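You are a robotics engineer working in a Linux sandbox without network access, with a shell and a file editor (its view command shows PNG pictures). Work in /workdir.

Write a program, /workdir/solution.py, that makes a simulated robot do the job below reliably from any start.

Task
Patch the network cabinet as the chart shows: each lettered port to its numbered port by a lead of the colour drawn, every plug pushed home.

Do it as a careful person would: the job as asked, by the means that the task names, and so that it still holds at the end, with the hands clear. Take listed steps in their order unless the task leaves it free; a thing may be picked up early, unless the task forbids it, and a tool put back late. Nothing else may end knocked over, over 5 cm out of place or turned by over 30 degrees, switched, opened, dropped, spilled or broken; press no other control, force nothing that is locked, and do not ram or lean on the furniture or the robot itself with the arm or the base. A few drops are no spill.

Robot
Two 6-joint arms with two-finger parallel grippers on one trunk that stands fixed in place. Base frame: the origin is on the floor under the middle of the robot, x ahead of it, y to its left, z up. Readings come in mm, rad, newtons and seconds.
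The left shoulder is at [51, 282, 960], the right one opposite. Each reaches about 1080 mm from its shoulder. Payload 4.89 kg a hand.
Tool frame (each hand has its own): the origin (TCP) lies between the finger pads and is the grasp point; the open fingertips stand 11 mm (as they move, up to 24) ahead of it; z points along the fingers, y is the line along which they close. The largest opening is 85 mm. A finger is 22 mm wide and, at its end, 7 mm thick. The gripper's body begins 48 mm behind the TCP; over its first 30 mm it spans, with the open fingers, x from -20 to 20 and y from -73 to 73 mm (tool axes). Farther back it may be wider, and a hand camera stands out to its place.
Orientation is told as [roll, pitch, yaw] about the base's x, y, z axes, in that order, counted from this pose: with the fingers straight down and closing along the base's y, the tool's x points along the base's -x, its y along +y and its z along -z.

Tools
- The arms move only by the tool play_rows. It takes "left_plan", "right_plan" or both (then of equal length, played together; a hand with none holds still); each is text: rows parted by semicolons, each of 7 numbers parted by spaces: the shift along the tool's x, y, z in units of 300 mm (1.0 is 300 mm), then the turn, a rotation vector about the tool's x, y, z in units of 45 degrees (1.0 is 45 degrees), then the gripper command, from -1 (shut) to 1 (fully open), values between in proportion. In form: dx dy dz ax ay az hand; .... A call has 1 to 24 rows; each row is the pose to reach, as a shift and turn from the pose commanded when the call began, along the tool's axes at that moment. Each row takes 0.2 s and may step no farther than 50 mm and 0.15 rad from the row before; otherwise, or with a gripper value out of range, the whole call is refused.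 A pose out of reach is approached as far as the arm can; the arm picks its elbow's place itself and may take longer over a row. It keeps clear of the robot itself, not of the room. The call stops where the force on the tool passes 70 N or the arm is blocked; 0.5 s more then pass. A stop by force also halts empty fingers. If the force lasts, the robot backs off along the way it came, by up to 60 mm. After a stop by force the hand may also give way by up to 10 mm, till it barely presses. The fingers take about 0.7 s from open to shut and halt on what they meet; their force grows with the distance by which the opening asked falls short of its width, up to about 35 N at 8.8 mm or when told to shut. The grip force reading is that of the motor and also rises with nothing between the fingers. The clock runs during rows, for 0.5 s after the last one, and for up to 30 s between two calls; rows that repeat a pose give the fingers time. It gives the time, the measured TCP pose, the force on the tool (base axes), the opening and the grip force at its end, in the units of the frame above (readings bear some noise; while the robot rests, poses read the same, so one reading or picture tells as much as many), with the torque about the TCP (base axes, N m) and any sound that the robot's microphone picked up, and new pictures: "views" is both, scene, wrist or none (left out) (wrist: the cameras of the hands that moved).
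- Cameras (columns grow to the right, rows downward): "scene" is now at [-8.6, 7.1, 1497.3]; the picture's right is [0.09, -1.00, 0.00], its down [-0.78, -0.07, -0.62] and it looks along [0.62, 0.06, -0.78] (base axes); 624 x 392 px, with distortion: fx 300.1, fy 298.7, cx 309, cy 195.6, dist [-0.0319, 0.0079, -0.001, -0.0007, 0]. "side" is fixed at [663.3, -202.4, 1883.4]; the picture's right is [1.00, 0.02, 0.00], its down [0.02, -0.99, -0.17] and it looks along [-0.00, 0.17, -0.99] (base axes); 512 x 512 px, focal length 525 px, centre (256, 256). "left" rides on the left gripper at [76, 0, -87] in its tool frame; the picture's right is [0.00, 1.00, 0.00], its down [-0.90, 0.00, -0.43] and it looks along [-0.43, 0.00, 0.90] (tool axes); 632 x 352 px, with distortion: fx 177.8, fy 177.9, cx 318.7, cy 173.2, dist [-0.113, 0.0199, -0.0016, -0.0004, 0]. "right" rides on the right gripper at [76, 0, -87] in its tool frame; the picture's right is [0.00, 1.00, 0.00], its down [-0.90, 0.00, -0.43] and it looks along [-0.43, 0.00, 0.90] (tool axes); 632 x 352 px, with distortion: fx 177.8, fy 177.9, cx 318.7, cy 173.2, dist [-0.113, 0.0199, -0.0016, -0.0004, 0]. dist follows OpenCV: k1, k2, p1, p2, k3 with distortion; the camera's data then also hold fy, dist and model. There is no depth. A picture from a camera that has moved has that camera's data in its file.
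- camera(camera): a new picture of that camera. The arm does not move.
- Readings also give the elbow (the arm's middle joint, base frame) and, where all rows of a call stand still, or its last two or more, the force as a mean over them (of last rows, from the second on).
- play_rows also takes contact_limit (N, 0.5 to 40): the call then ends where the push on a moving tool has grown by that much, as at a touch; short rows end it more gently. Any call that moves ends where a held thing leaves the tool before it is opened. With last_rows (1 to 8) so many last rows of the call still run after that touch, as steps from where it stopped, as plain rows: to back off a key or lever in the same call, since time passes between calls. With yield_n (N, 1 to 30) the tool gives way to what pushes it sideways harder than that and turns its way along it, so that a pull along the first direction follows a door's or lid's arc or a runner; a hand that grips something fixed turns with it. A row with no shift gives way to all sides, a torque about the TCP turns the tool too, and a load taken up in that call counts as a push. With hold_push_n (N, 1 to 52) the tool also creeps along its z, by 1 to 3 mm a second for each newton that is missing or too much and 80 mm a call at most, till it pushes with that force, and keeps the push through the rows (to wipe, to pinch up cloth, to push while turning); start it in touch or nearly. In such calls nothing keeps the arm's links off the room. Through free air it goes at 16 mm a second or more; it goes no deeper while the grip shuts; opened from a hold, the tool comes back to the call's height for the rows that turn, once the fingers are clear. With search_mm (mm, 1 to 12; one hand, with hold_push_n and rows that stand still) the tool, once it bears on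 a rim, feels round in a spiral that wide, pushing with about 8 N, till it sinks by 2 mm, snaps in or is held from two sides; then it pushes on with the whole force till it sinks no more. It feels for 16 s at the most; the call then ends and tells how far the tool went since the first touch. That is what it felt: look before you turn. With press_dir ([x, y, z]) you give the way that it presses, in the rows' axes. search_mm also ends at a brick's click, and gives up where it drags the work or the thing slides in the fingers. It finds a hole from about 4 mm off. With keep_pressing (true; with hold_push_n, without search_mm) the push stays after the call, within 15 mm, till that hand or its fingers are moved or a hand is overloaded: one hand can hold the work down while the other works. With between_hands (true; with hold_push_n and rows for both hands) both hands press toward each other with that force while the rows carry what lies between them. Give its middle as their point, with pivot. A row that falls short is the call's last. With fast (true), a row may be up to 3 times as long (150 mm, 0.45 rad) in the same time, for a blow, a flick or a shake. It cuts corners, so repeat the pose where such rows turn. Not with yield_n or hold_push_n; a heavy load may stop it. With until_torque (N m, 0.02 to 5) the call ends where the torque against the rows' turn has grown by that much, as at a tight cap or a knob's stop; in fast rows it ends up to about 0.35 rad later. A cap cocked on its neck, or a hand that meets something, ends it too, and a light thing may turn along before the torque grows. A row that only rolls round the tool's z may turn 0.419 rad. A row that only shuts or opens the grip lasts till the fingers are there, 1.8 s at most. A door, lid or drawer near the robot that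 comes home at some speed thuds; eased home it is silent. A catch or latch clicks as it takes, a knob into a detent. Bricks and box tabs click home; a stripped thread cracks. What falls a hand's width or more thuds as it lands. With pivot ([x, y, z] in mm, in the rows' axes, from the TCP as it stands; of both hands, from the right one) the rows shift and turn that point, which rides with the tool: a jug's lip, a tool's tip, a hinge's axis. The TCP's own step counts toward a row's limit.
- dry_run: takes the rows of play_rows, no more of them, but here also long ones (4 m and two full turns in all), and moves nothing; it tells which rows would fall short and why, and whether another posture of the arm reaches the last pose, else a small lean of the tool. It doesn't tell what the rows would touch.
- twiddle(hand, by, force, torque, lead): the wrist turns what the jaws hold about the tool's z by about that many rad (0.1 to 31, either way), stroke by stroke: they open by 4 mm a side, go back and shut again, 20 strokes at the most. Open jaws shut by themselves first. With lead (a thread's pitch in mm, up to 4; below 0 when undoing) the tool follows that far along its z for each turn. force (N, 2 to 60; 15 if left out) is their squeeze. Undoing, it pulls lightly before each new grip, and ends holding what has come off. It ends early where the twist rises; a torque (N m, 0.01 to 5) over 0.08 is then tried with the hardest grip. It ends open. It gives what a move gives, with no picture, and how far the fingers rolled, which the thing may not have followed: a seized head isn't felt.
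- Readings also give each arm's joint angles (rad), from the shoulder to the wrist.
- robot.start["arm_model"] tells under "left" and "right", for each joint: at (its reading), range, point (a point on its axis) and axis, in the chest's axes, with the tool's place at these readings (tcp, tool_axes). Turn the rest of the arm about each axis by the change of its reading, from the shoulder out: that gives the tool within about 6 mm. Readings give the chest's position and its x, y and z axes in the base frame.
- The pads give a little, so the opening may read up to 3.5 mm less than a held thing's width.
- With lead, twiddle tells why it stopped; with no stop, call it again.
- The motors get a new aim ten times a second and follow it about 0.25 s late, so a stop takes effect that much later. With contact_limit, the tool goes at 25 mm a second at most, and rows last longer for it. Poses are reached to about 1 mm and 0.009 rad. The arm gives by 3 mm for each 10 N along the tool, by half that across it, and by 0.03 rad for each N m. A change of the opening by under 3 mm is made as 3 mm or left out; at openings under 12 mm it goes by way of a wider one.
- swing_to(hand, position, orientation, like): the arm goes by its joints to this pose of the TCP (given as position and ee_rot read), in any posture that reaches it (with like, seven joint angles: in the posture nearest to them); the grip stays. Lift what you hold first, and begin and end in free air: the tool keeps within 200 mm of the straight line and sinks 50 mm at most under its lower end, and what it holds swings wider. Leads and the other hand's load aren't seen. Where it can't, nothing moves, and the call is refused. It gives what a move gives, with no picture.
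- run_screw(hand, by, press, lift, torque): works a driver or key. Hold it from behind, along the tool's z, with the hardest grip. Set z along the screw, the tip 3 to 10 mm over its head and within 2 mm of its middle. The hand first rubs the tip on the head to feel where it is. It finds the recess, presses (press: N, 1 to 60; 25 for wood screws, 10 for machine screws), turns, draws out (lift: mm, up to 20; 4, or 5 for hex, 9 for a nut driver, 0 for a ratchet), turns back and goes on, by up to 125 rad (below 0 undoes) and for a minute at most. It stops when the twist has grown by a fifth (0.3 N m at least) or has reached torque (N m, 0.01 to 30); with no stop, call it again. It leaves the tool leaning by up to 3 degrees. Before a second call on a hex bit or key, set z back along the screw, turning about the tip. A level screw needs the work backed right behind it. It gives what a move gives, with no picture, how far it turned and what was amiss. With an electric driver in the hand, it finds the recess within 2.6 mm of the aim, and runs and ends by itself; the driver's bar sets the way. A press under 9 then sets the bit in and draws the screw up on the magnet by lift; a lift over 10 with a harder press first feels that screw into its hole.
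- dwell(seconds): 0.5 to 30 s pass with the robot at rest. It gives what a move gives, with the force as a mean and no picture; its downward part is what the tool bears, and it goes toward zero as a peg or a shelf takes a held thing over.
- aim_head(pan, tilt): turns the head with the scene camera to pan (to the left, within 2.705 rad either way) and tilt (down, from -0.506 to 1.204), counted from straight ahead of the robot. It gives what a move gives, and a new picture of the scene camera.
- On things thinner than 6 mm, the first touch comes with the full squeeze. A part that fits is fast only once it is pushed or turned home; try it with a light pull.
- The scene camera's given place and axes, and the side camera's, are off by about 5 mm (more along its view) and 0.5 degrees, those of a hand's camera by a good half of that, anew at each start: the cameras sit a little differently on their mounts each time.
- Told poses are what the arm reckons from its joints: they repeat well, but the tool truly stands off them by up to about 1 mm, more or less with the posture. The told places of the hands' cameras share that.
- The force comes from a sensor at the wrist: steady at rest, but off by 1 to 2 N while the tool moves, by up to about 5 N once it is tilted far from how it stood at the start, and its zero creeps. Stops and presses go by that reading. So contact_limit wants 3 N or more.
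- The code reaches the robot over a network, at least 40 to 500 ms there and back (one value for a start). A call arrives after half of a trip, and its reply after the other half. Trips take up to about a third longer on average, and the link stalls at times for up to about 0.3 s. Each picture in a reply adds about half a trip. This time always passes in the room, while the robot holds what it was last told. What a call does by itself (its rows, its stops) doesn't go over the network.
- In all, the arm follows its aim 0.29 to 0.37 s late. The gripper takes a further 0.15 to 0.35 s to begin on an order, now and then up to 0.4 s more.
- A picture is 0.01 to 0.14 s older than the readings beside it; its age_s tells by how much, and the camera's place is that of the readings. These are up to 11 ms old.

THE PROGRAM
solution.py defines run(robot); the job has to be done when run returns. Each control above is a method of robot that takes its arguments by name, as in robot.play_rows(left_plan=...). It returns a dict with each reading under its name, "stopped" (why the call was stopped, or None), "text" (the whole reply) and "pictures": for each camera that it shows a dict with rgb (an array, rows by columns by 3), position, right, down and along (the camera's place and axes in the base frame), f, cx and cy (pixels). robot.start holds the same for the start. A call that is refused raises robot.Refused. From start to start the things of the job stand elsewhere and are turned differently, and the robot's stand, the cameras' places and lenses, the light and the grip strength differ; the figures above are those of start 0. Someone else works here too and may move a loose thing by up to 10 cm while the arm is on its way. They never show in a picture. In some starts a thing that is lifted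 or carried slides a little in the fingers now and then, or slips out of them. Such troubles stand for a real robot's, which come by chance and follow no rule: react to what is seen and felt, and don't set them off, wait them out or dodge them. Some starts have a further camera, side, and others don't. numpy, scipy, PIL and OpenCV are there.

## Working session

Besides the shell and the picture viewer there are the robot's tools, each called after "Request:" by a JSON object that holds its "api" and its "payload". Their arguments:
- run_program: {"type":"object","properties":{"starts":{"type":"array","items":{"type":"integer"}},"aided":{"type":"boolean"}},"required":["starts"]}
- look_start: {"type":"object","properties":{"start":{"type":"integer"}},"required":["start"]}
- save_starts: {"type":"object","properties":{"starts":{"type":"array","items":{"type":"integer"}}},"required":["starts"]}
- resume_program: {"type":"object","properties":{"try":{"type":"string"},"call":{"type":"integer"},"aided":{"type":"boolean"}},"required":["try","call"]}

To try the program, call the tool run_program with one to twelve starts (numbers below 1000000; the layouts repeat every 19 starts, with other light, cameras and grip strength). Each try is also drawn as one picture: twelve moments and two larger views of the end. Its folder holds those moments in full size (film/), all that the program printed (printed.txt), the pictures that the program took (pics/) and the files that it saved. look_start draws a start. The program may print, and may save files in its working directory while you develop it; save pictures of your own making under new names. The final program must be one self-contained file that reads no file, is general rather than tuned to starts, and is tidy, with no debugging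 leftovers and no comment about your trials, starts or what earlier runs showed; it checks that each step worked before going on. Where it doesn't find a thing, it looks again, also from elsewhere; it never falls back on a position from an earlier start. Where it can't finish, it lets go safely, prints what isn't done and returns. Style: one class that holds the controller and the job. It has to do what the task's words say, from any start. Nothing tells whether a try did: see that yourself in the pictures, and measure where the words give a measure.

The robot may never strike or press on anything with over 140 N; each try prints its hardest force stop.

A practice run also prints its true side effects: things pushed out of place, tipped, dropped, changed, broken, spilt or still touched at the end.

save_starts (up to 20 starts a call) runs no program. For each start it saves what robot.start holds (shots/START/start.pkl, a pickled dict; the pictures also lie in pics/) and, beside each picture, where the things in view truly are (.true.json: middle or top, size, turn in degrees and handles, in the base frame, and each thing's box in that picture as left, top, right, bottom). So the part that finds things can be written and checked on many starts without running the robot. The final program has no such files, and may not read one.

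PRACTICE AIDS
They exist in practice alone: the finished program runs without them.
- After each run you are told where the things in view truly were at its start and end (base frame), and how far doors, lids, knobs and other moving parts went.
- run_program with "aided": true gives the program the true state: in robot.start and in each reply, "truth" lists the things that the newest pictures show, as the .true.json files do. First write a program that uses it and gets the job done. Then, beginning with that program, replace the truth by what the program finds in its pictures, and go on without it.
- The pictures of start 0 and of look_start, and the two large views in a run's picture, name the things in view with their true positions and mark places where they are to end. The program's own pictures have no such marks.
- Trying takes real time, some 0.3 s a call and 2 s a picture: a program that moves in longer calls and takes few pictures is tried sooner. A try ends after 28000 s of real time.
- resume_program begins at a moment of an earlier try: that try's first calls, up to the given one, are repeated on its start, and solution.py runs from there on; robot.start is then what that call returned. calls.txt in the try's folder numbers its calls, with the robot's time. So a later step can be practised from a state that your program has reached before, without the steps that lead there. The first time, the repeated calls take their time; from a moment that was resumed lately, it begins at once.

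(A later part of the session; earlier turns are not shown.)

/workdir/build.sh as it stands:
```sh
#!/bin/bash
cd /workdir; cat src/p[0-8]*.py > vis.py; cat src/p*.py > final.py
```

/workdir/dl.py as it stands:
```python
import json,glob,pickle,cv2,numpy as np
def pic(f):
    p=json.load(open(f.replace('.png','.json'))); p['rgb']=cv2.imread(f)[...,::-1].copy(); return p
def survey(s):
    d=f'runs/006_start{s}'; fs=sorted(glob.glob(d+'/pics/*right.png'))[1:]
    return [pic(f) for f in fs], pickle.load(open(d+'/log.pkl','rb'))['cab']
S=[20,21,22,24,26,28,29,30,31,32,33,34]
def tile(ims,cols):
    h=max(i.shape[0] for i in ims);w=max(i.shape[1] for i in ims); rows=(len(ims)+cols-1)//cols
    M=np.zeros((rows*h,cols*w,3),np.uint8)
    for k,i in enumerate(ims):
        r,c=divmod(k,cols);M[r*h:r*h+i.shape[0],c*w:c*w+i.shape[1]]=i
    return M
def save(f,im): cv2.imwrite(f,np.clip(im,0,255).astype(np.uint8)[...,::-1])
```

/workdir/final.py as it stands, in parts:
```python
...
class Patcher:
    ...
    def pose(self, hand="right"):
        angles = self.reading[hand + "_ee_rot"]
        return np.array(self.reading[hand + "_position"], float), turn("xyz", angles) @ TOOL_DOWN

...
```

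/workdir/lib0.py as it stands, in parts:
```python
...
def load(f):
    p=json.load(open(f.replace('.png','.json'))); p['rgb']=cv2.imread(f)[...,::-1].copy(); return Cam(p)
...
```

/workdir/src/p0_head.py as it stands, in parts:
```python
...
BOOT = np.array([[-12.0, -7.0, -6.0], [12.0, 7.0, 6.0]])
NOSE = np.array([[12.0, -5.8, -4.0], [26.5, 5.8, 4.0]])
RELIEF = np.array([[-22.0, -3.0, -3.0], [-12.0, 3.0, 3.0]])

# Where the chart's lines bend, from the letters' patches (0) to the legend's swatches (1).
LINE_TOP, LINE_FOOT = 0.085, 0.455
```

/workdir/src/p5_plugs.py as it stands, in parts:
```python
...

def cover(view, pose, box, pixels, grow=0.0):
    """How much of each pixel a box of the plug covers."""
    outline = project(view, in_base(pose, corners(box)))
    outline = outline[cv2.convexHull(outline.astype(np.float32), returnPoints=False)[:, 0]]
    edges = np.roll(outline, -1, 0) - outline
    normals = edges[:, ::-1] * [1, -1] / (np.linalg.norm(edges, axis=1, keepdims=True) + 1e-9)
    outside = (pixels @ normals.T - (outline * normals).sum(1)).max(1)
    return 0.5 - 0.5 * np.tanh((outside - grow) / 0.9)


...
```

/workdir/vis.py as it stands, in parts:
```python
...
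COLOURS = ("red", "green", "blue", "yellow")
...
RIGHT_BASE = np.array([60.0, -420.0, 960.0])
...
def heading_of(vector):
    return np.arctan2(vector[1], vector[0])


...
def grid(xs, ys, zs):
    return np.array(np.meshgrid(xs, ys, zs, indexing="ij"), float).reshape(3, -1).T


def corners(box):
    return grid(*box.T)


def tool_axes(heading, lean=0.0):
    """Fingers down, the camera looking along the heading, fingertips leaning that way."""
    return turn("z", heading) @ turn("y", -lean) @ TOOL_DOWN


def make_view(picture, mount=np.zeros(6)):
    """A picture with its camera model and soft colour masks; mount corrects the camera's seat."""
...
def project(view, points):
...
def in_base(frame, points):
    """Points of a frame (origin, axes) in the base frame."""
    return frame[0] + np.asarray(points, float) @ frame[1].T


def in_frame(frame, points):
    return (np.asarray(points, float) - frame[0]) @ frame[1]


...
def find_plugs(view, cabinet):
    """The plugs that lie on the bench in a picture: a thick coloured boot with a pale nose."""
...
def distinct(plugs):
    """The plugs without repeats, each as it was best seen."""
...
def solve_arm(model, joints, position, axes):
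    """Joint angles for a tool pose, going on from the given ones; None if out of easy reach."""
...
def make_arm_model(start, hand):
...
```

View /workdir/v/m.png

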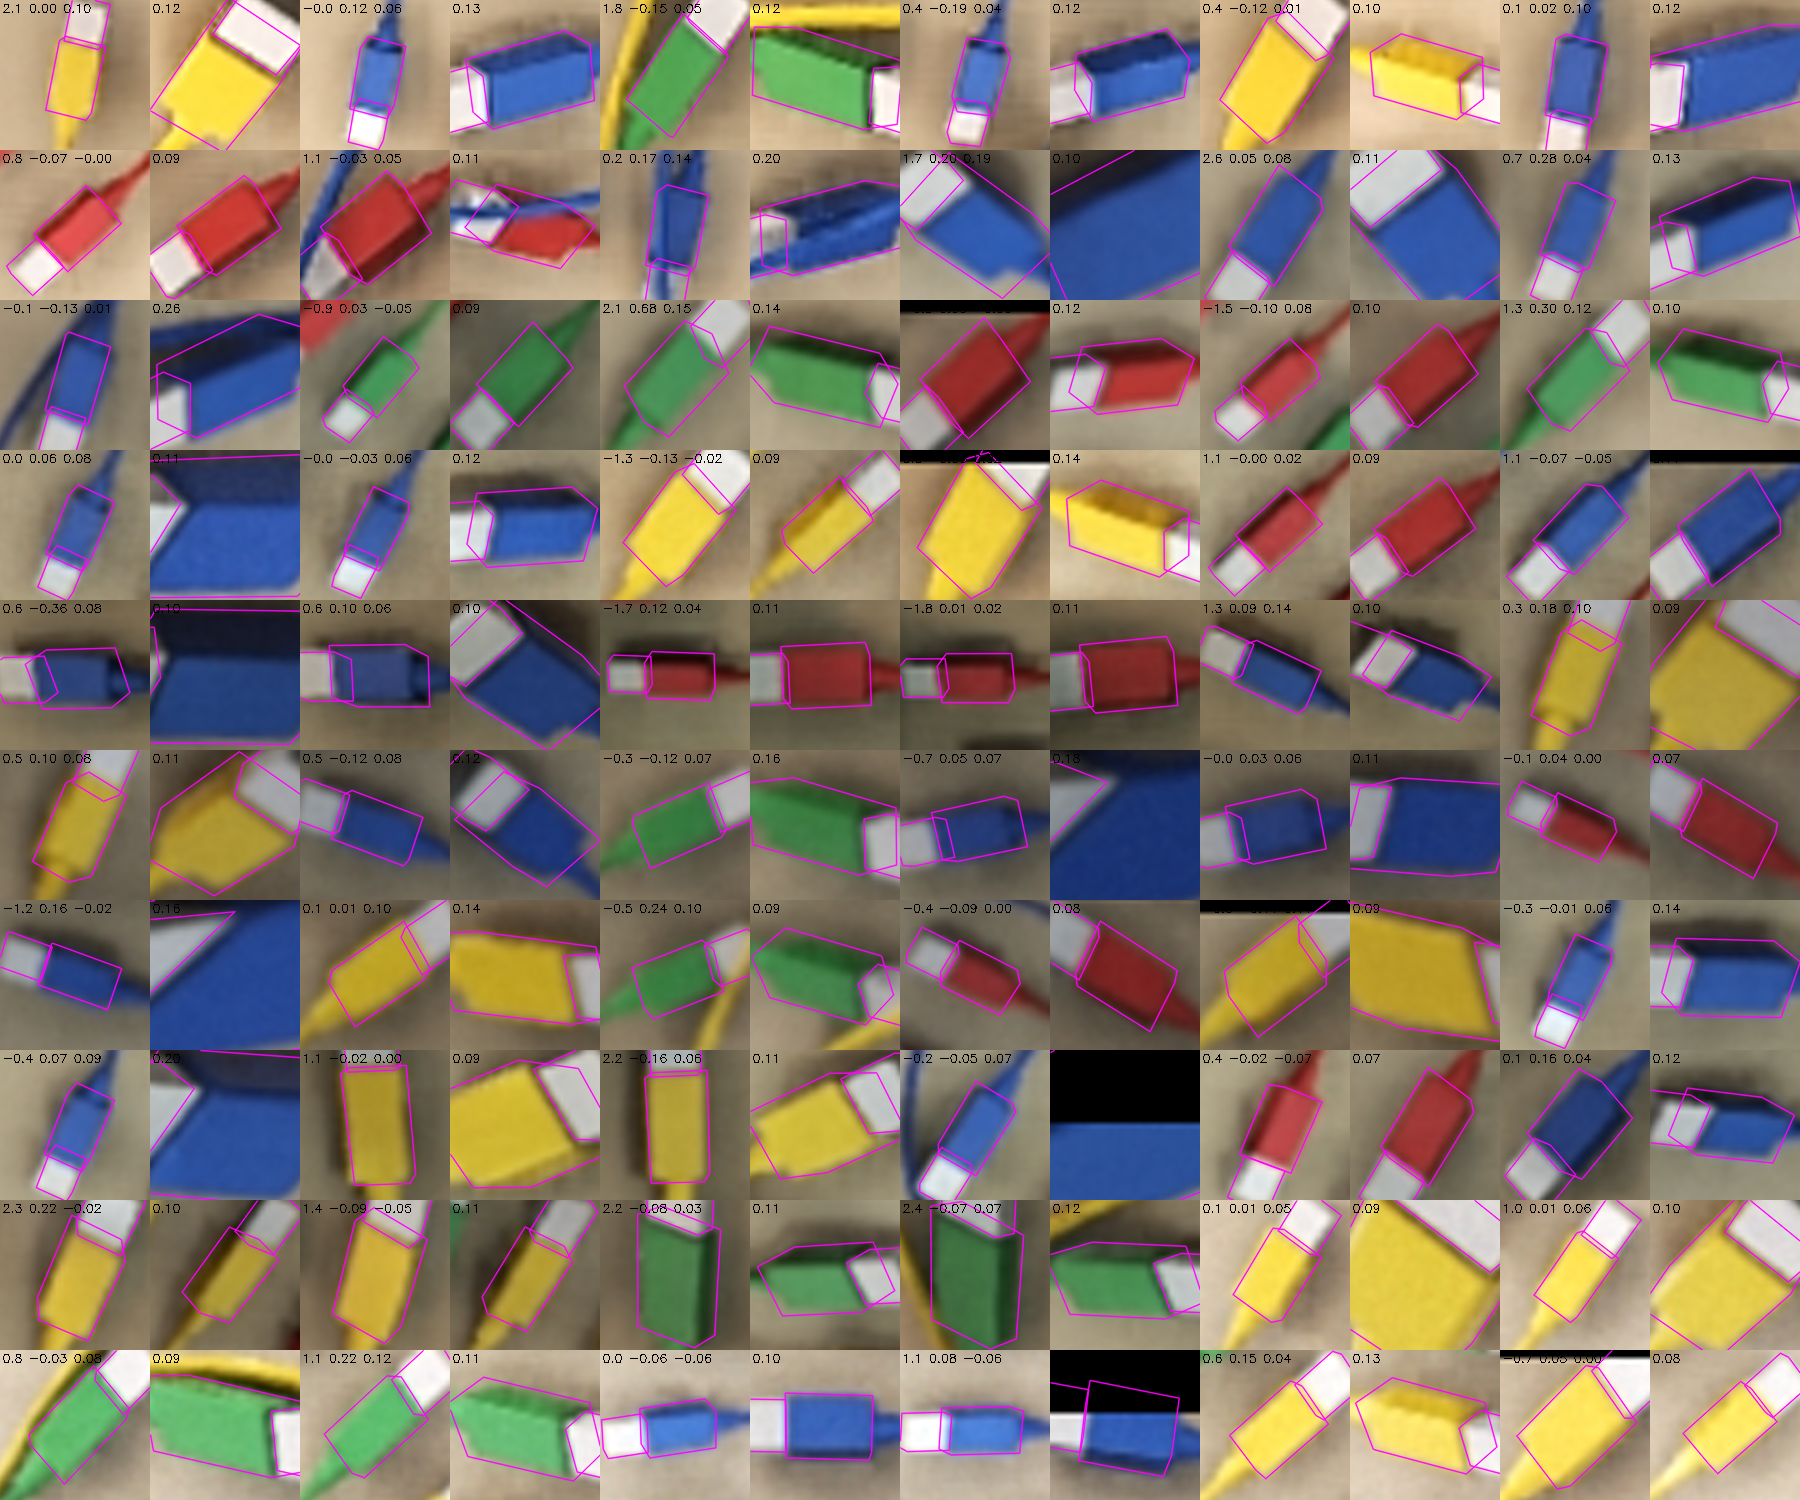

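```bash
cd /workdir && python3 - <<'E'
s=open('src/p5_plugs.py').read()
s=s[:s.index('def cover(')]+'''def outside(view, pose, points, pixels):
    """How far each pixel lies outside the outline of a convex part of a plug."""
    outline = project(view, in_base(pose, points))
    outline = outline[cv2.convexHull(outline.astype(np.float32), returnPoints=False)[:, 0]]
    edges = np.roll(outline, -1, 0) - outline
    normals = edges[:, ::-1] * [1, -1] / (np.linalg.norm(edges, axis=1, keepdims=True) + 1e-9)
    return (pixels @ normals.T - (outline * normals).sum(1)).max(1)


def nudged(pose, change):
    """A pose shifted along and turned about its own axes."""
    return in_base(pose, change[:3]), pose[1] @ cv2.Rodrigues(np.array(change[3:6], float))[0]


def plug_layers(view, pose, pixels, blur):
    """How much of each pixel the plug's parts, their tops and its shadow cover."""
    def cover(points, width=blur):
        return 0.5 - 0.5 * np.tanh(outside(view, pose, points, pixels) / width)

    boot, nose = corners(BOOT), corners(NOSE)
    layers = [np.ones((1, len(pixels))), np.array([cover(boot[::2], 3.0), cover(nose[::2], 3.0)])]
    parts = [[RELIEF], [boot, boot[1::2]], [nose, nose[1::2]]]
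    distances = np.linalg.norm(in_frame(pose, view.position)[0] - [[-12.1], [0], [12.1]], axis=1)
    for i in np.argsort(-distances):
        covers = np.array([cover(points) for points in parts[i]])
        layers = [layer * (1 - covers[0]) for layer in layers] + [covers]
    return np.vstack(layers).T


def fit_plug(views, colour, pose, freedom):
    """The pose, within about freedom of the given one, in which a plug best fits the pictures."""
    windows = []
    for view in views:
        pixels = np.indices(view.pale.shape)[::-1].reshape(2, -1).T
        room = corners(np.array([[-19.0, -10.0, -8.0], [30.0, 10.0, 8.0]]))
        pixels = pixels[outside(view, pose, room, pixels) < 2]
        foreign = cv2.dilate(np.delete(view.masks, colour, 0).max(0), np.ones((3, 3)))
        pixels = pixels[foreign[pixels[:, 1], pixels[:, 0]] < 0.6]
        if len(pixels) > 50:
            rgb = view.rgb[pixels[:, 1], pixels[:, 0]]
            windows.append((view, pixels, rgb / rgb.std()))

    def misses(x):
        parts = [x[:6] / np.array(freedom), x[6:]]
        for view, pixels, rgb in windows:
            layers = plug_layers(view, nudged(pose, x), pixels, np.exp(x[6]))
            paints = np.linalg.solve(layers.T @ layers + 1e-3 * np.eye(layers.shape[1]), layers.T @ rgb)
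            parts.append(3 * (rgb - layers @ paints).ravel())
        return np.concatenate(parts)

    fit = least_squares(misses, np.zeros(7), loss="soft_l1", x_scale=[1, 1, 1, 0.05, 0.05, 0.05, 0.3], max_nfev=20)
    return nudged(pose, fit.x), np.abs(fit.fun[7:]).mean() / 3 if windows else np.inf, fit.x[6:]


'''
open('src/p5_plugs.py','w').write(s)
s=open('src/p0_head.py').read()
s=s.replace('RELIEF = np.array([[-22.0, -3.0, -3.0], [-12.0, 3.0, 3.0]])','RELIEF = np.array([[x, r * np.cos(a), r * np.sin(a)] for x, r in ((-12, 4.0), (-24, 2.3))\n                   for a in np.arange(8) * np.pi / 4])')
open('src/p0_head.py','w').write(s)
E
./build.sh; python3 t4.py
```

```text
0 16 [ 0.   -1.05 -0.08 -0.03  0.19  0.32  0.3 ] [0.   1.29 0.07 0.05 0.04 0.19 0.07]
1 17 [ 1.   -0.51  0.06  0.    0.26  0.13  0.35] [0.   1.11 0.13 0.05 0.04 0.19 0.07]
2 42 [ 2.   -0.5  -0.12  0.03  0.27  0.41  0.4 ] [0.   0.76 0.13 0.04 0.04 0.4  0.25]
3 24 [ 3.   -0.42 -0.01  0.    0.22  0.12  0.37] [0.   0.8  0.11 0.02 0.03 0.2  0.18]
```

```bash
cd /workdir && cat > t5.py <<'E'
import vis
from vis import *; from dl import *
import sys,time
np.set_printoptions(precision=2,suppress=True,linewidth=200)
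R=pickle.load(open('fit.pkl','rb')); ims=[]; E=[]
for s in S:
    P,_=survey(s); cab,m=R[s]
    for k in (5,7):
      v=make_view(P[k],m)
      for p in find_plugs(v,cab):
        c=project(v,p.pose[0]).astype(int)
        if p.score<0.8 or np.linalg.norm(v.position-p.pose[0])>190 or c[1]<25: continue
        pose,res,g=fit_plug([v],p.colour,p.pose,[5,5,.01,.001,.001,.3])
        px=np.indices((60,60))[::-1].reshape(2,-1).T+c-30; px=np.clip(px,0,[631,351])
        rgb=v.rgb[px[:,1],px[:,0]]; L=plug_layers(v,pose,px,np.exp(g[0])); w=outside(v,pose,corners(np.array([[-19.0, -10.0, -8.0], [30.0, 10.0, 8.0]])),px)<2
        fitc=L@np.linalg.lstsq(L[w],rgb[w],rcond=None)[0]
        for im in (rgb,fitc,128+2*(rgb-fitc)*w[:,None]): ims.append(cv2.resize(np.clip(im,0,255).reshape(60,60,3).astype(np.uint8),None,fx=3.3,fy=3.3,interpolation=cv2.INTER_NEAREST))
save('v/m.png',tile(ims[:54],9))
E
python3 t5.py
```

```text
(no output)
```

View /workdir/v/m.png

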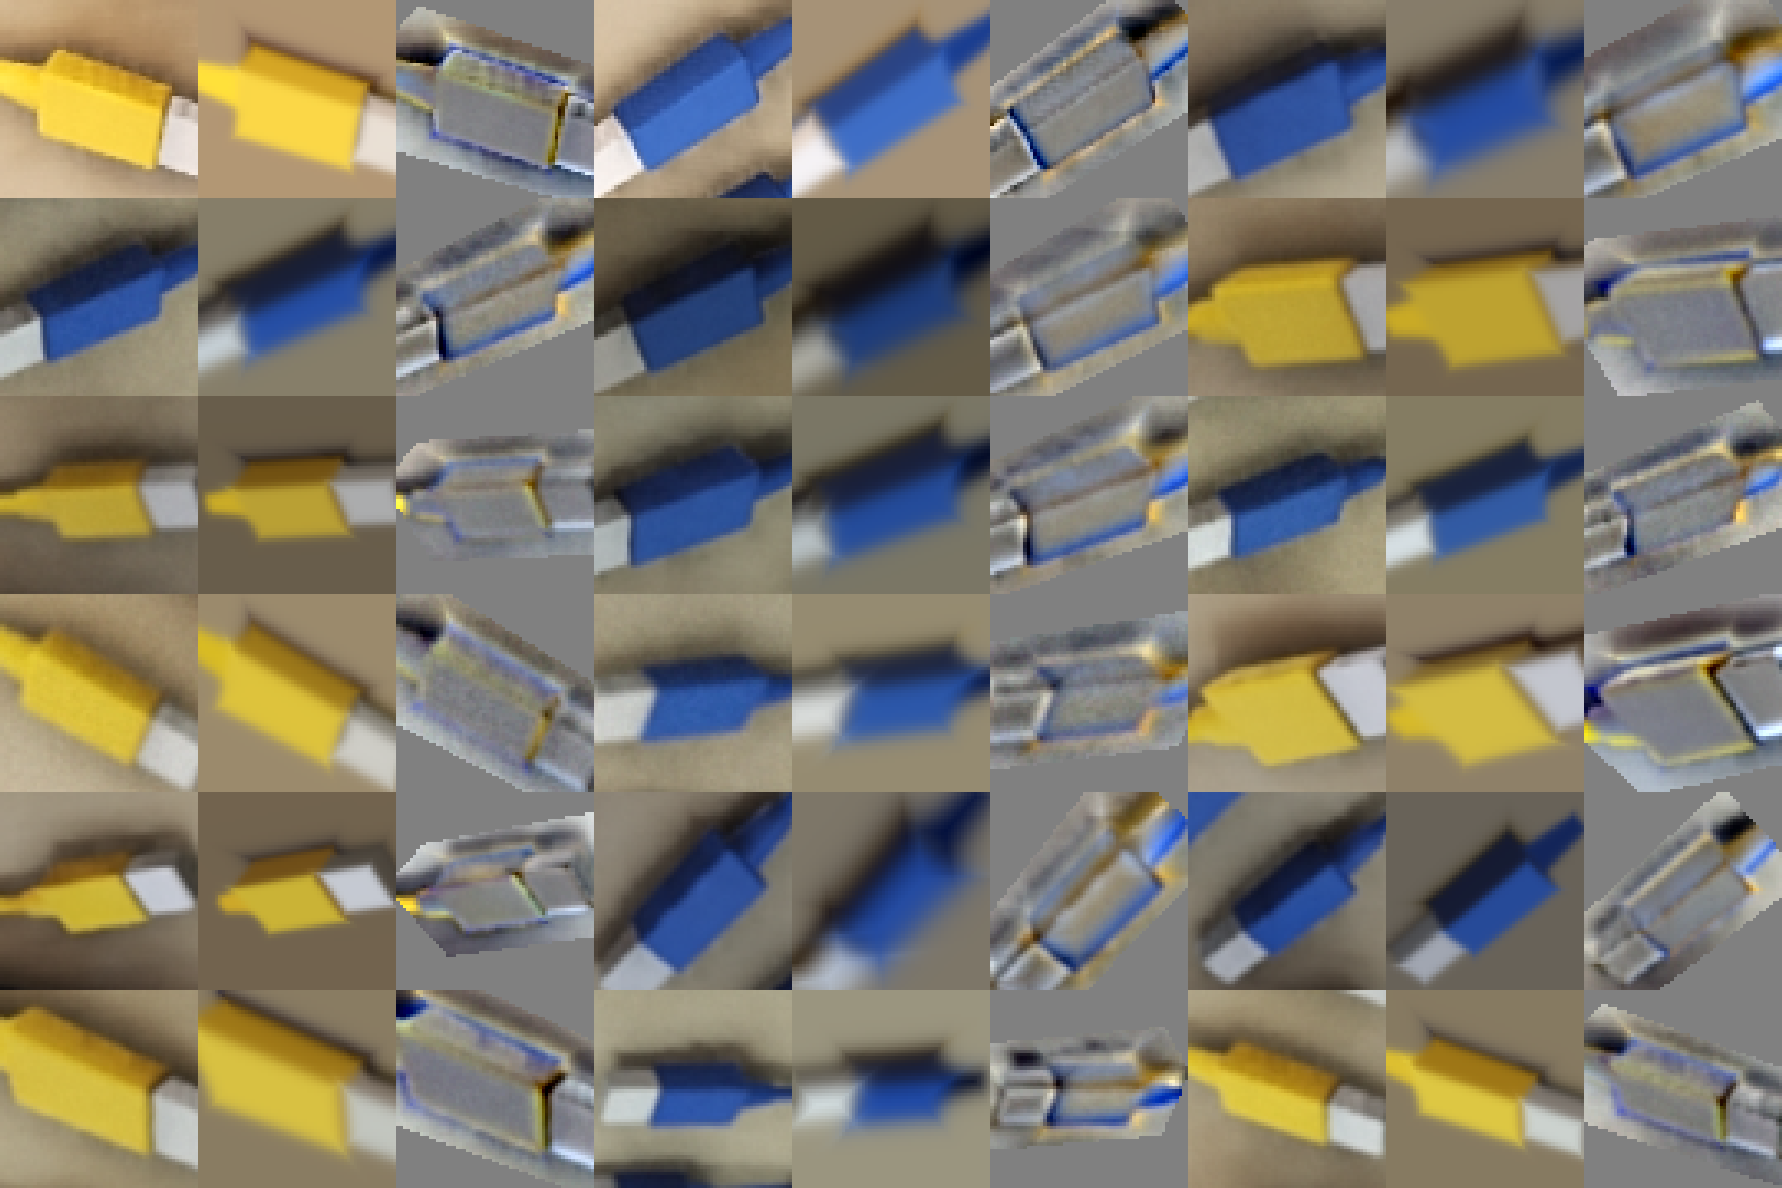

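```bash
cd /workdir && cat > t6.py <<'E'
import vis
from vis import *; from dl import *
import sys,time
np.set_printoptions(precision=2,suppress=True,linewidth=200)
R=pickle.load(open('fit.pkl','rb')); E=[]
def setd(d):
    vis.BOOT=np.array([[12-d[0],-d[1]/2,-d[2]/2],[12,d[1]/2,d[2]/2]]); vis.NOSE=np.array([[12,-d[4]/2,-d[5]/2],[12+d[3],d[4]/2,d[5]/2]])
    vis.RELIEF=np.array([[x, r*np.cos(a), r*np.sin(a)] for x,r in ((12-d[0],d[6]),(-26,d[7])) for a in np.arange(8)*np.pi/4])
d0=np.array([22,14,12,15,11.6,8,4,2.3])
for s in S:
    P,_=survey(s); cab,m=R[s]; V=[make_view(P[k],m) for k in range(5,9)]
    F=[find_plugs(v,cab) for v in V]
    for p in distinct(sum(F,[])):
        vs=[v for v,f in zip(V,F) if any(q.colour==p.colour and np.linalg.norm(q.pose[0]-p.pose[0])<8 for q in f) and np.linalg.norm(v.position-p.pose[0])<240 and project(v,p.pose[0])[1]>25]
        if len(vs)<3 or p.score<0.9: continue
        W=[]
        for v in vs:
            px=np.indices(v.pale.shape)[::-1].reshape(2,-1).T
            px=px[outside(v,p.pose,corners(np.array([[-21.0,-10,-8],[31,10,8]])),px)<2]
            fo=cv2.dilate(np.delete(v.masks,p.colour,0).max(0),np.ones((3,3))); px=px[fo[px[:,1],px[:,0]]<0.6]
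            rgb=v.rgb[px[:,1],px[:,0]]; W.append((v,px,rgb/rgb.std()))
        def f(x):
            setd(d0+x[7:15]); out=[x[7:15]/3,x[15:]*0.3,x[:6]/[5,5,2,.01,.01,.3]]
            for i,(v,px,rgb) in enumerate(W):
                v.K=v.K.copy(); K0=v.K.copy(); v.K[:2,2]+=x[15+2*i:17+2*i]
                L=plug_layers(v,nudged(p.pose,x),px,np.exp(x[6])); v.K=K0
                out.append(3*(rgb-L@np.linalg.solve(L.T@L+1e-3*np.eye(L.shape[1]),L.T@rgb)).ravel())
            return np.concatenate(out)
        r=least_squares(f,np.zeros(15+2*len(W)),loss='soft_l1',x_scale='jac',max_nfev=25)
        E.append([p.colour,*(d0+r.x[7:15]),r.x[6],np.abs(r.fun).mean()/3]); print(s,np.array(E[-1]),flush=True); setd(d0)
print(np.median(E,0))
E
python3 t6.py
```

```text
20 [ 3.   22.39 12.75 11.15 12.49 11.9   6.85  4.2   1.48 -0.05  0.23]
21 [ 2.   21.17 11.73 17.24 11.84 10.93 13.48  5.36  3.1   0.44  0.23]
22 [ 3.   21.59 13.83 13.3  11.49 11.35 10.17  3.7   1.29  0.25  0.25]
24 [ 2.   22.11 12.76 15.59 12.29 12.06 11.88  6.37  4.03  0.33  0.21]
26 [ 3.   21.37 14.28 12.46 12.59 12.85  9.82  4.18  1.47  0.45  0.22]
26 [ 3.   20.24 13.06 11.47 11.54 11.42  8.79  3.9   1.04  0.34  0.22]
28 [ 2.   19.47 11.29 13.66 10.74 10.26  9.42  5.81  2.49  0.63  0.24]
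28 [ 2.   16.11 11.34 15.01  9.81 10.16 10.02  4.68  2.92  0.42  0.26]
31 [ 3.   23.86 13.21 11.3  12.43 11.49  8.69  3.76  1.77  0.54  0.21]
31 [ 3.   20.02 13.7  13.66 11.78 12.93  7.74  4.38  1.16  0.51  0.23]
32 [ 2.   23.83 12.94 16.74 12.17 12.23 13.03  7.02  4.04  0.77  0.21]
32 [ 2.   24.31 11.97 15.94 12.85 10.89 10.5   6.48  3.71  0.3   0.32]
33 [ 2.   24.22 15.25 16.21 12.48 13.48 12.94  7.69  4.58  1.02  0.23]
33 [ 2.   24.36 13.7  16.23 11.99 12.58 12.45  7.52  4.51  0.84  0.19]
33 [ 3.   22.73 13.76 10.97 11.93 12.02  8.13  4.05  1.06  0.58  0.25]
34 [ 2.   23.64 14.48 16.94 13.68 13.39 12.72  6.59  4.46  0.75  0.23]
34 [ 1.   20.75 14.04 15.11 12.63 11.49  9.99  4.93  3.2  -0.21  0.27]
34 [ 1.   20.17 13.61 15.34 11.38 11.19 11.4   7.89  7.3   0.12  0.28]
[ 2.   21.85 13.41 15.06 12.08 11.7  10.09  5.14  3.01  0.44  0.23]
```

```bash
cd /workdir && python3 - <<'E'
s=open('src/p5_plugs.py').read()
s=s[:s.index('def plug_layers(')]+'''def plug_layers(view, pose, pixels, blur):
    """How much of each pixel the parts of a plug and their tops cover."""
    boot, nose = corners(BOOT), corners(NOSE)
    parts = [[RELIEF], [boot, boot[1::2]], [nose, nose[1::2]]]
    distances = abs(in_frame(pose, view.position)[0] - np.array([2 * BOOT[0, 0], 0, 2 * BOOT[1, 0]]))
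    layers = np.empty((0, len(pixels)))
    for i in np.argsort(-distances):
        covers = [0.5 - 0.5 * np.tanh(outside(view, pose, points, pixels) / blur) for points in parts[i]]
        layers = np.vstack([layers * (1 - covers[0]), covers])
    return layers.T


def plug_window(view, colour, pose, margin):
    """The pixels round a plug, the pairs of them that are compared, and their colour steps."""
    outline = project(view, in_base(pose, corners(PLUG_BOX)))
    size = view.pale.shape[::-1]
    low = np.clip(outline.min(0) - margin, 0, size).astype(int)
    high = np.clip(outline.max(0) + margin + 1, 0, size).astype(int)
    pixels = grid(np.arange(low[0], high[0]), np.arange(low[1], high[1]), [0])[:, :2].astype(int)
    foreign = cv2.dilate(np.delete(view.masks, colour, 0).max(0), np.ones((3, 3)))
    pixels = pixels[(outside(view, pose, corners(PLUG_BOX), pixels) < margin)
                    & (foreign[pixels[:, 1], pixels[:, 0]] < 0.6)]
    index = np.full(np.add(size, 2), -1)
    index[tuple(pixels.T)] = np.arange(len(pixels))
    pairs = np.vstack([np.c_[np.arange(len(pixels)), index[tuple((pixels + step).T)]] for step in ((2, 0), (0, 2))])
    pairs = pairs[pairs[:, 1] >= 0]
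    rgb = view.rgb[pixels[:, 1], pixels[:, 0]]
    steps = rgb[pairs[:, 0]] - rgb[pairs[:, 1]]
    return view, pixels, pairs, steps / np.sqrt(np.sum(steps ** 2) / (steps.size + 1) + 1)


def fit_plug(views, colour, pose, freedom):
    """The pose, within about freedom of the given one, whose edges best fit the pictures."""
    def misses(x):
        parts = [x[:6] / np.array(freedom), x[6:]]
        for view, pixels, pairs, steps in windows:
            layers = plug_layers(view, nudged(pose, x), pixels, np.exp(x[6]))
            edges = layers[pairs[:, 0]] - layers[pairs[:, 1]]
            paints = np.linalg.solve(edges.T @ edges + 1e-2 * np.eye(edges.shape[1]), edges.T @ steps)
            parts.append((steps - edges @ paints).ravel())
        return np.concatenate(parts)

    x = np.r_[np.zeros(6), 0.7]
    for margin in (5, 2):
        windows = [plug_window(view, colour, nudged(pose, x), margin) for view in views]
        fit = least_squares(misses, x, loss="soft_l1", x_scale=[1, 1, 1, 0.05, 0.05, 0.05, 0.3], max_nfev=12, ftol=1e-4)
        x = fit.x
    return nudged(pose, x), np.mean(fit.fun[7:] ** 2), x[6:]


'''
open('src/p5_plugs.py','w').write(s)
s=open('src/p0_head.py').read()
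i=s.index('BOOT = '); j=s.index('\n# Where the chart')
s=s[:i]+'''BOOT = np.array([[-11.0, -7.0, -6.0], [11.0, 7.0, 6.0]])
NOSE = np.array([[11.0, -5.8, -4.0], [23.0, 5.8, 4.0]])
RELIEF = np.array([[x, r * np.cos(a), r * np.sin(a)] for x, r in ((-11, 4.0), (-25, 2.3))
                   for a in np.arange(8) * np.pi / 4])
PLUG_BOX = np.array([[-17.0, -8.0, -6.0], [24.0, 8.0, 6.0]])
'''+s[j:]
open('src/p0_head.py','w').write(s)
s=open('t6.py').read()
i=s.index("        W=[]"); j=s.index("        def f(x)")
s=s[:i]+"        setd(d0); p.pose=fit_plug(vs,p.colour,p.pose,[5,5,2,.01,.01,.3])[0]; W=[plug_window(v,p.colour,p.pose,4) for v in vs]\n"+s[j:]
s=s.replace("(v,px,rgb) in enumerate","(v,px,pairs,rgb) in enumerate").replace("v.K=K0\n","v.K=K0; L=L[pairs[:,0]]-L[pairs[:,1]]\n").replace("3*(rgb-L","(rgb-L").replace("[[12-d[0],","[[11-d[0],").replace("[12,d[1]","[11,d[1]").replace("[[12,-d[4]","[[11,-d[4]").replace("[12+d[3]","[11+d[3]").replace("((12-d[0]","((11-d[0]").replace("22,14,12,15,","22,14,12,12,").replace("np.abs(r.fun).mean()/3","(r.fun**2).mean()")
open('t6.py','w').write(s)
E
./build.sh; python3 t6.py; python3 t4.py
```

```text
20 [ 3.   24.13 13.18 10.71 12.99 12.12  6.96  4.76  2.1  -0.6   0.35]
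21 [ 2.   24.13 13.13 15.69 13.51 12.18 12.76  5.97  2.85  0.16  0.26]
22 [ 3.   22.1  12.79 11.4  12.86 11.55  7.47  4.82  1.72 -0.18  0.31]
24 [ 2.   24.06 12.88 11.96 13.3  11.98  8.39  4.72  2.23 -0.19  0.26]
26 [ 3.   21.9  13.44 11.39 12.93 12.74  6.17  5.14  1.49  0.17  0.27]
26 [ 3.   20.73 12.39  9.38 11.8  11.21  5.63  4.15  1.35  0.18  0.25]
28 [ 2.   23.45 12.67 11.23 13.16 11.7   7.94  4.45  2.09 -0.08  0.32]
28 [ 2.   21.22 12.69 10.74 12.51 11.64  6.94  4.11  1.52 -0.2   0.3 ]
31 [ 3.   23.67 12.64 11.05 12.71 11.27  8.01  4.41  2.05  0.35  0.32]
31 [ 3.   23.06 13.02 10.2  11.12 12.7   4.43  4.82  1.78  0.24  0.35]
32 [ 2.   24.14 12.64 12.96 13.44 12.09 11.92  4.93  2.07  0.18  0.35]
32 [ 2.   24.94 13.3  11.63 13.88 12.44  8.57  5.04  2.52  0.1   0.25]
33 [ 2.   23.77 13.51 10.94 13.31 11.83  7.85  6.22  0.96  0.12  0.33]
33 [ 2.   24.55 12.9  12.76 13.47 12.19 11.59  5.1   2.41  0.27  0.33]
33 [ 3.   21.66 12.75 10.41 11.8  11.94  6.8   4.51  1.49  0.04  0.36]
34 [ 2.   24.2  13.36 11.9  13.4  12.03  8.04  5.14  2.32 -0.22  0.27]
34 [ 1.   22.7  13.22 10.51 13.57 12.44  5.96  4.09  2.29 -0.29  0.25]
34 [ 1.   20.97 12.87 10.99 12.68 11.17  6.81  4.65  1.45 -0.2   0.25]
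[ 2.   23.56 12.89 11.14 13.07 12.01  7.66  4.79  2.06  0.07  0.31]
0 16 [ 0.   -0.53 -0.06 -0.02  0.23  0.12  0.17] [0.   1.49 0.05 0.04 0.05 0.23 0.05]
1 17 [ 1.    0.35  0.    0.07  0.28 -0.03  0.32] [0.   1.49 0.03 0.09 0.08 0.23 0.11]
2 42 [ 2.    0.36 -0.01  0.09  0.28  0.11  0.34] [0.   0.91 0.03 0.07 0.09 0.2  0.21]
3 24 [ 3.    0.72 -0.03  0.08  0.3   0.07  0.33] [0.   1.3  0.04 0.08 0.11 0.2  0.1 ]
```

```bash
cd /workdir && python3 - <<'E'
s=open('src/p0_head.py').read()
i=s.index('BOOT = '); j=s.index('\n# Where the chart')
s=s[:i]+'''BOOT = np.array([[-12.0, -6.5, -5.6], [12.0, 6.5, 5.6]])
NOSE = np.array([[12.0, -5.9, -4.0], [25.0, 5.9, 4.0]])
RELIEF = np.array([[x, r * np.cos(a), r * np.sin(a)] for x, r in ((-12, 4.8), (-26, 2.2))
                   for a in np.arange(8) * np.pi / 4])
PLUG_BOX = np.array([[-18.0, -7.0, -6.0], [25.0, 7.0, 6.0]])
'''+s[j:]
open('src/p0_head.py','w').write(s)
E
./build.sh; python3 t4.py
```

```text
0 16 [ 0.   -1.01 -0.01 -0.01  0.15 -0.04  0.14] [0.   1.24 0.03 0.02 0.04 0.24 0.05]
1 17 [ 1.    0.06 -0.01  0.04  0.24 -0.07  0.31] [0.   1.14 0.03 0.05 0.07 0.22 0.11]
2 42 [ 2.   -0.22 -0.    0.03  0.21 -0.03  0.31] [0.   0.73 0.03 0.04 0.09 0.21 0.17]
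3 24 [ 3.    0.09 -0.02  0.03  0.25  0.01  0.34] [0.   1.36 0.06 0.05 0.11 0.21 0.13]
```

View /workdir/v/m.png

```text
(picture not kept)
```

```bash
cd /workdir && ls src
cat > t7.py <<'E'
from vis import *; from dl import *
np.set_printoptions(precision=2,suppress=True,linewidth=200)
R=pickle.load(open('fit.pkl','rb')); ALL={}
for s in S:
    P,_=survey(s); cab,m=R[s]; st=pickle.load(open(f'shots/{s%19}/start.pkl','rb')); arm=make_arm_model(st,'right')
    D=[p for p in distinct(sum([find_plugs(make_view(P[k],m),cab) for k in (0,1,2,3,4,8)],[])) if p.score>0.7]; ALL[s]=D
    for p in D:
        h=heading_of(p.pose[1][:,0]); ok=[]
        for rev in (0,np.pi):
            row=''
            for lean in np.arange(-0.8,0.81,0.2):
                A=tool_axes(h+rev,lean); q=solve_arm(arm,arm.at,p.pose[0]-19*A[:,2],A); q2=solve_arm(arm,arm.at,p.pose[0]-19*A[:,2]+[0,0,130],A)
                row+='#' if q is not None and q2 is not None else '+' if q is not None else '.'
            ok.append(row)
        if ok[0][4]!='#': print(s,COLOURS[p.colour],p.pose[0][:2].round(),in_frame(cab,p.pose[0])[:2].round(),round(np.degrees(h)),round(np.linalg.norm((p.pose[0]-RIGHT_BASE)[:2])),ok)
pickle.dump(ALL,open('plugs.pkl','wb'))
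print(arm.low,arm.high)
E
python3 t7.py
```

```text
p0_head.py
p1_geom.py
p2_chart.py
p3_cab.py
p4_ports.py
p5_plugs.py
p6_arm.py
p9_job.py
20 yellow [769. -85.] [-143.  -84.] -170 784 ['.........', '..#######']
20 yellow [759. -43.] [-100.  -80.] -160 794 ['.........', '..+######']
20 yellow [880.  93.] [  19. -218.] 170 967 ['###......', '......###']
20 yellow [874.  49.] [ -24. -206.] 170 939 ['####.....', '.....####']
20 red [870. 149.] [  76. -215.] 180 990 ['##+......', '......+##']
20 red [872. 193.] [ 119. -223.] 180 1017 ['##.......', '.......##']
21 yellow [861.  44.] [  48. -233.] 180 925 ['####.....', '.....####']
21 yellow [859.   2.] [   6. -234.] 180 903 ['####+....', '....+####']
21 yellow [ 934. -114.] [-104. -318.] 140 926 ['####.....', '.....####']
21 red [859. 192.] [ 196. -221.] -160 1006 ['##+......', '......+##']
21 red [845. 232.] [ 235. -204.] -160 1020 ['##.......', '.......##']
22 green [878. -30.] [-158. -194.] 170 907 ['####+....', '....+####']
22 red [866. 158.] [  29. -216.] -170 991 ['###......', '......###']
22 green [886.  14.] [-116. -210.] 170 934 ['####.....', '.....####']
22 yellow [874. 110.] [ -20. -215.] 170 971 ['###......', '......###']
22 red [860. 202.] [  73. -218.] -170 1013 ['##.......', '.......##']
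22 yellow [864.  64.] [ -63. -198.] 170 939 ['####.....', '.....####']
22 green [442. 472.] [415. 144.] -110 971 ['###+.....', '.....+###']
24 red [943.   7.] [ 243. -190.] 110 981 ['.........', '.........']
24 red [985.  21.] [ 281. -212.] 110 1024 ['.........', '.........']
24 yellow [860. 365.] [453. 111.] -150 1121 ['.........', '.........']
26 red [939. -85.] [  81. -228.] 110 941 ['.........', '.........']
26 red [981. -71.] [ 117. -255.] 110 985 ['.........', '.........']
28 red [878. 194.] [  77. -238.] -150 1022 ['.........', '.......##']
28 red [858. 234.] [ 121. -229.] -150 1031 ['.........', '.......##']
28 yellow [868. 144.] [  31. -216.] 180 985 ['###......', '......###']
28 yellow [872. 100.] [ -13. -210.] -170 964 ['###+.....', '.....+###']
28 green [878.  68.] [ -45. -208.] -170 952 ['####.....', '.....####']
28 green [898.  28.] [ -89. -217.] -170 950 ['####.....', '.....####']
29 red [ 942. -117.] [  56. -261.] 110 932 ['.........', '.........']
29 red [ 982. -103.] [  83. -294.] 110 975 ['.........', '.........']
30 yellow [887.  -1.] [ 116. -240.] 180 927 ['####.....', '.....####']
30 yellow [885. -45.] [  72. -245.] 180 906 ['####+....', '....+####']
30 red [749. 167.] [261. -78.] 180 905 ['####+....', '....+####']
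31 red [ 968. -142.] [  72. -255.] 110 950 ['.........', '.........']
31 red [ 988. -122.] [ 100. -259.] 120 975 ['.........', '.........']
31 blue [681. 442.] [359. 329.] 140 1063 ['.........', '.........']
31 blue [597. 510.] [362. 437.] -20 1074 ['.........', '.........']
31 blue [813. 502.] [487. 261.] -40 1191 ['.........', '.........']
32 yellow [881.  28.] [  43. -230.] -170 935 ['####.....', '.....####']
32 yellow [873.  72.] [  87. -226.] -170 950 ['####.....', '.....####']
32 red [723. 232.] [259. -90.] -160 929 ['####.....', '.....####']
33 yellow [ 951. -193.] [ 104. -262.] 130 919 ['####+....', '....+####']
33 red [ 983. -143.] [ 162. -250.] 110 963 ['.........', '.........']
33 red [1023. -127.] [ 202. -268.] 110 1006 ['.........', '.........']
34 yellow [883.  37.] [  58. -252.] -170 942 ['####.....', '.....####']
34 yellow [891.  -5.] [  17. -264.] -170 929 ['..##.....', '.....####']
34 red [871. 137.] [ 156. -229.] 160 984 ['##.......', '.......##']
34 red [885. 177.] [ 197. -239.] 160 1019 ['.........', '.........']
34 red [676. 353.] [349. -12.] -10 988 ['.........', '.........']
[-2.91 -1.6   0.    0.2  -1.09 -2.91 -2.99] [2.91 1.89 0.   2.8  4.7  2.91 2.99]
```

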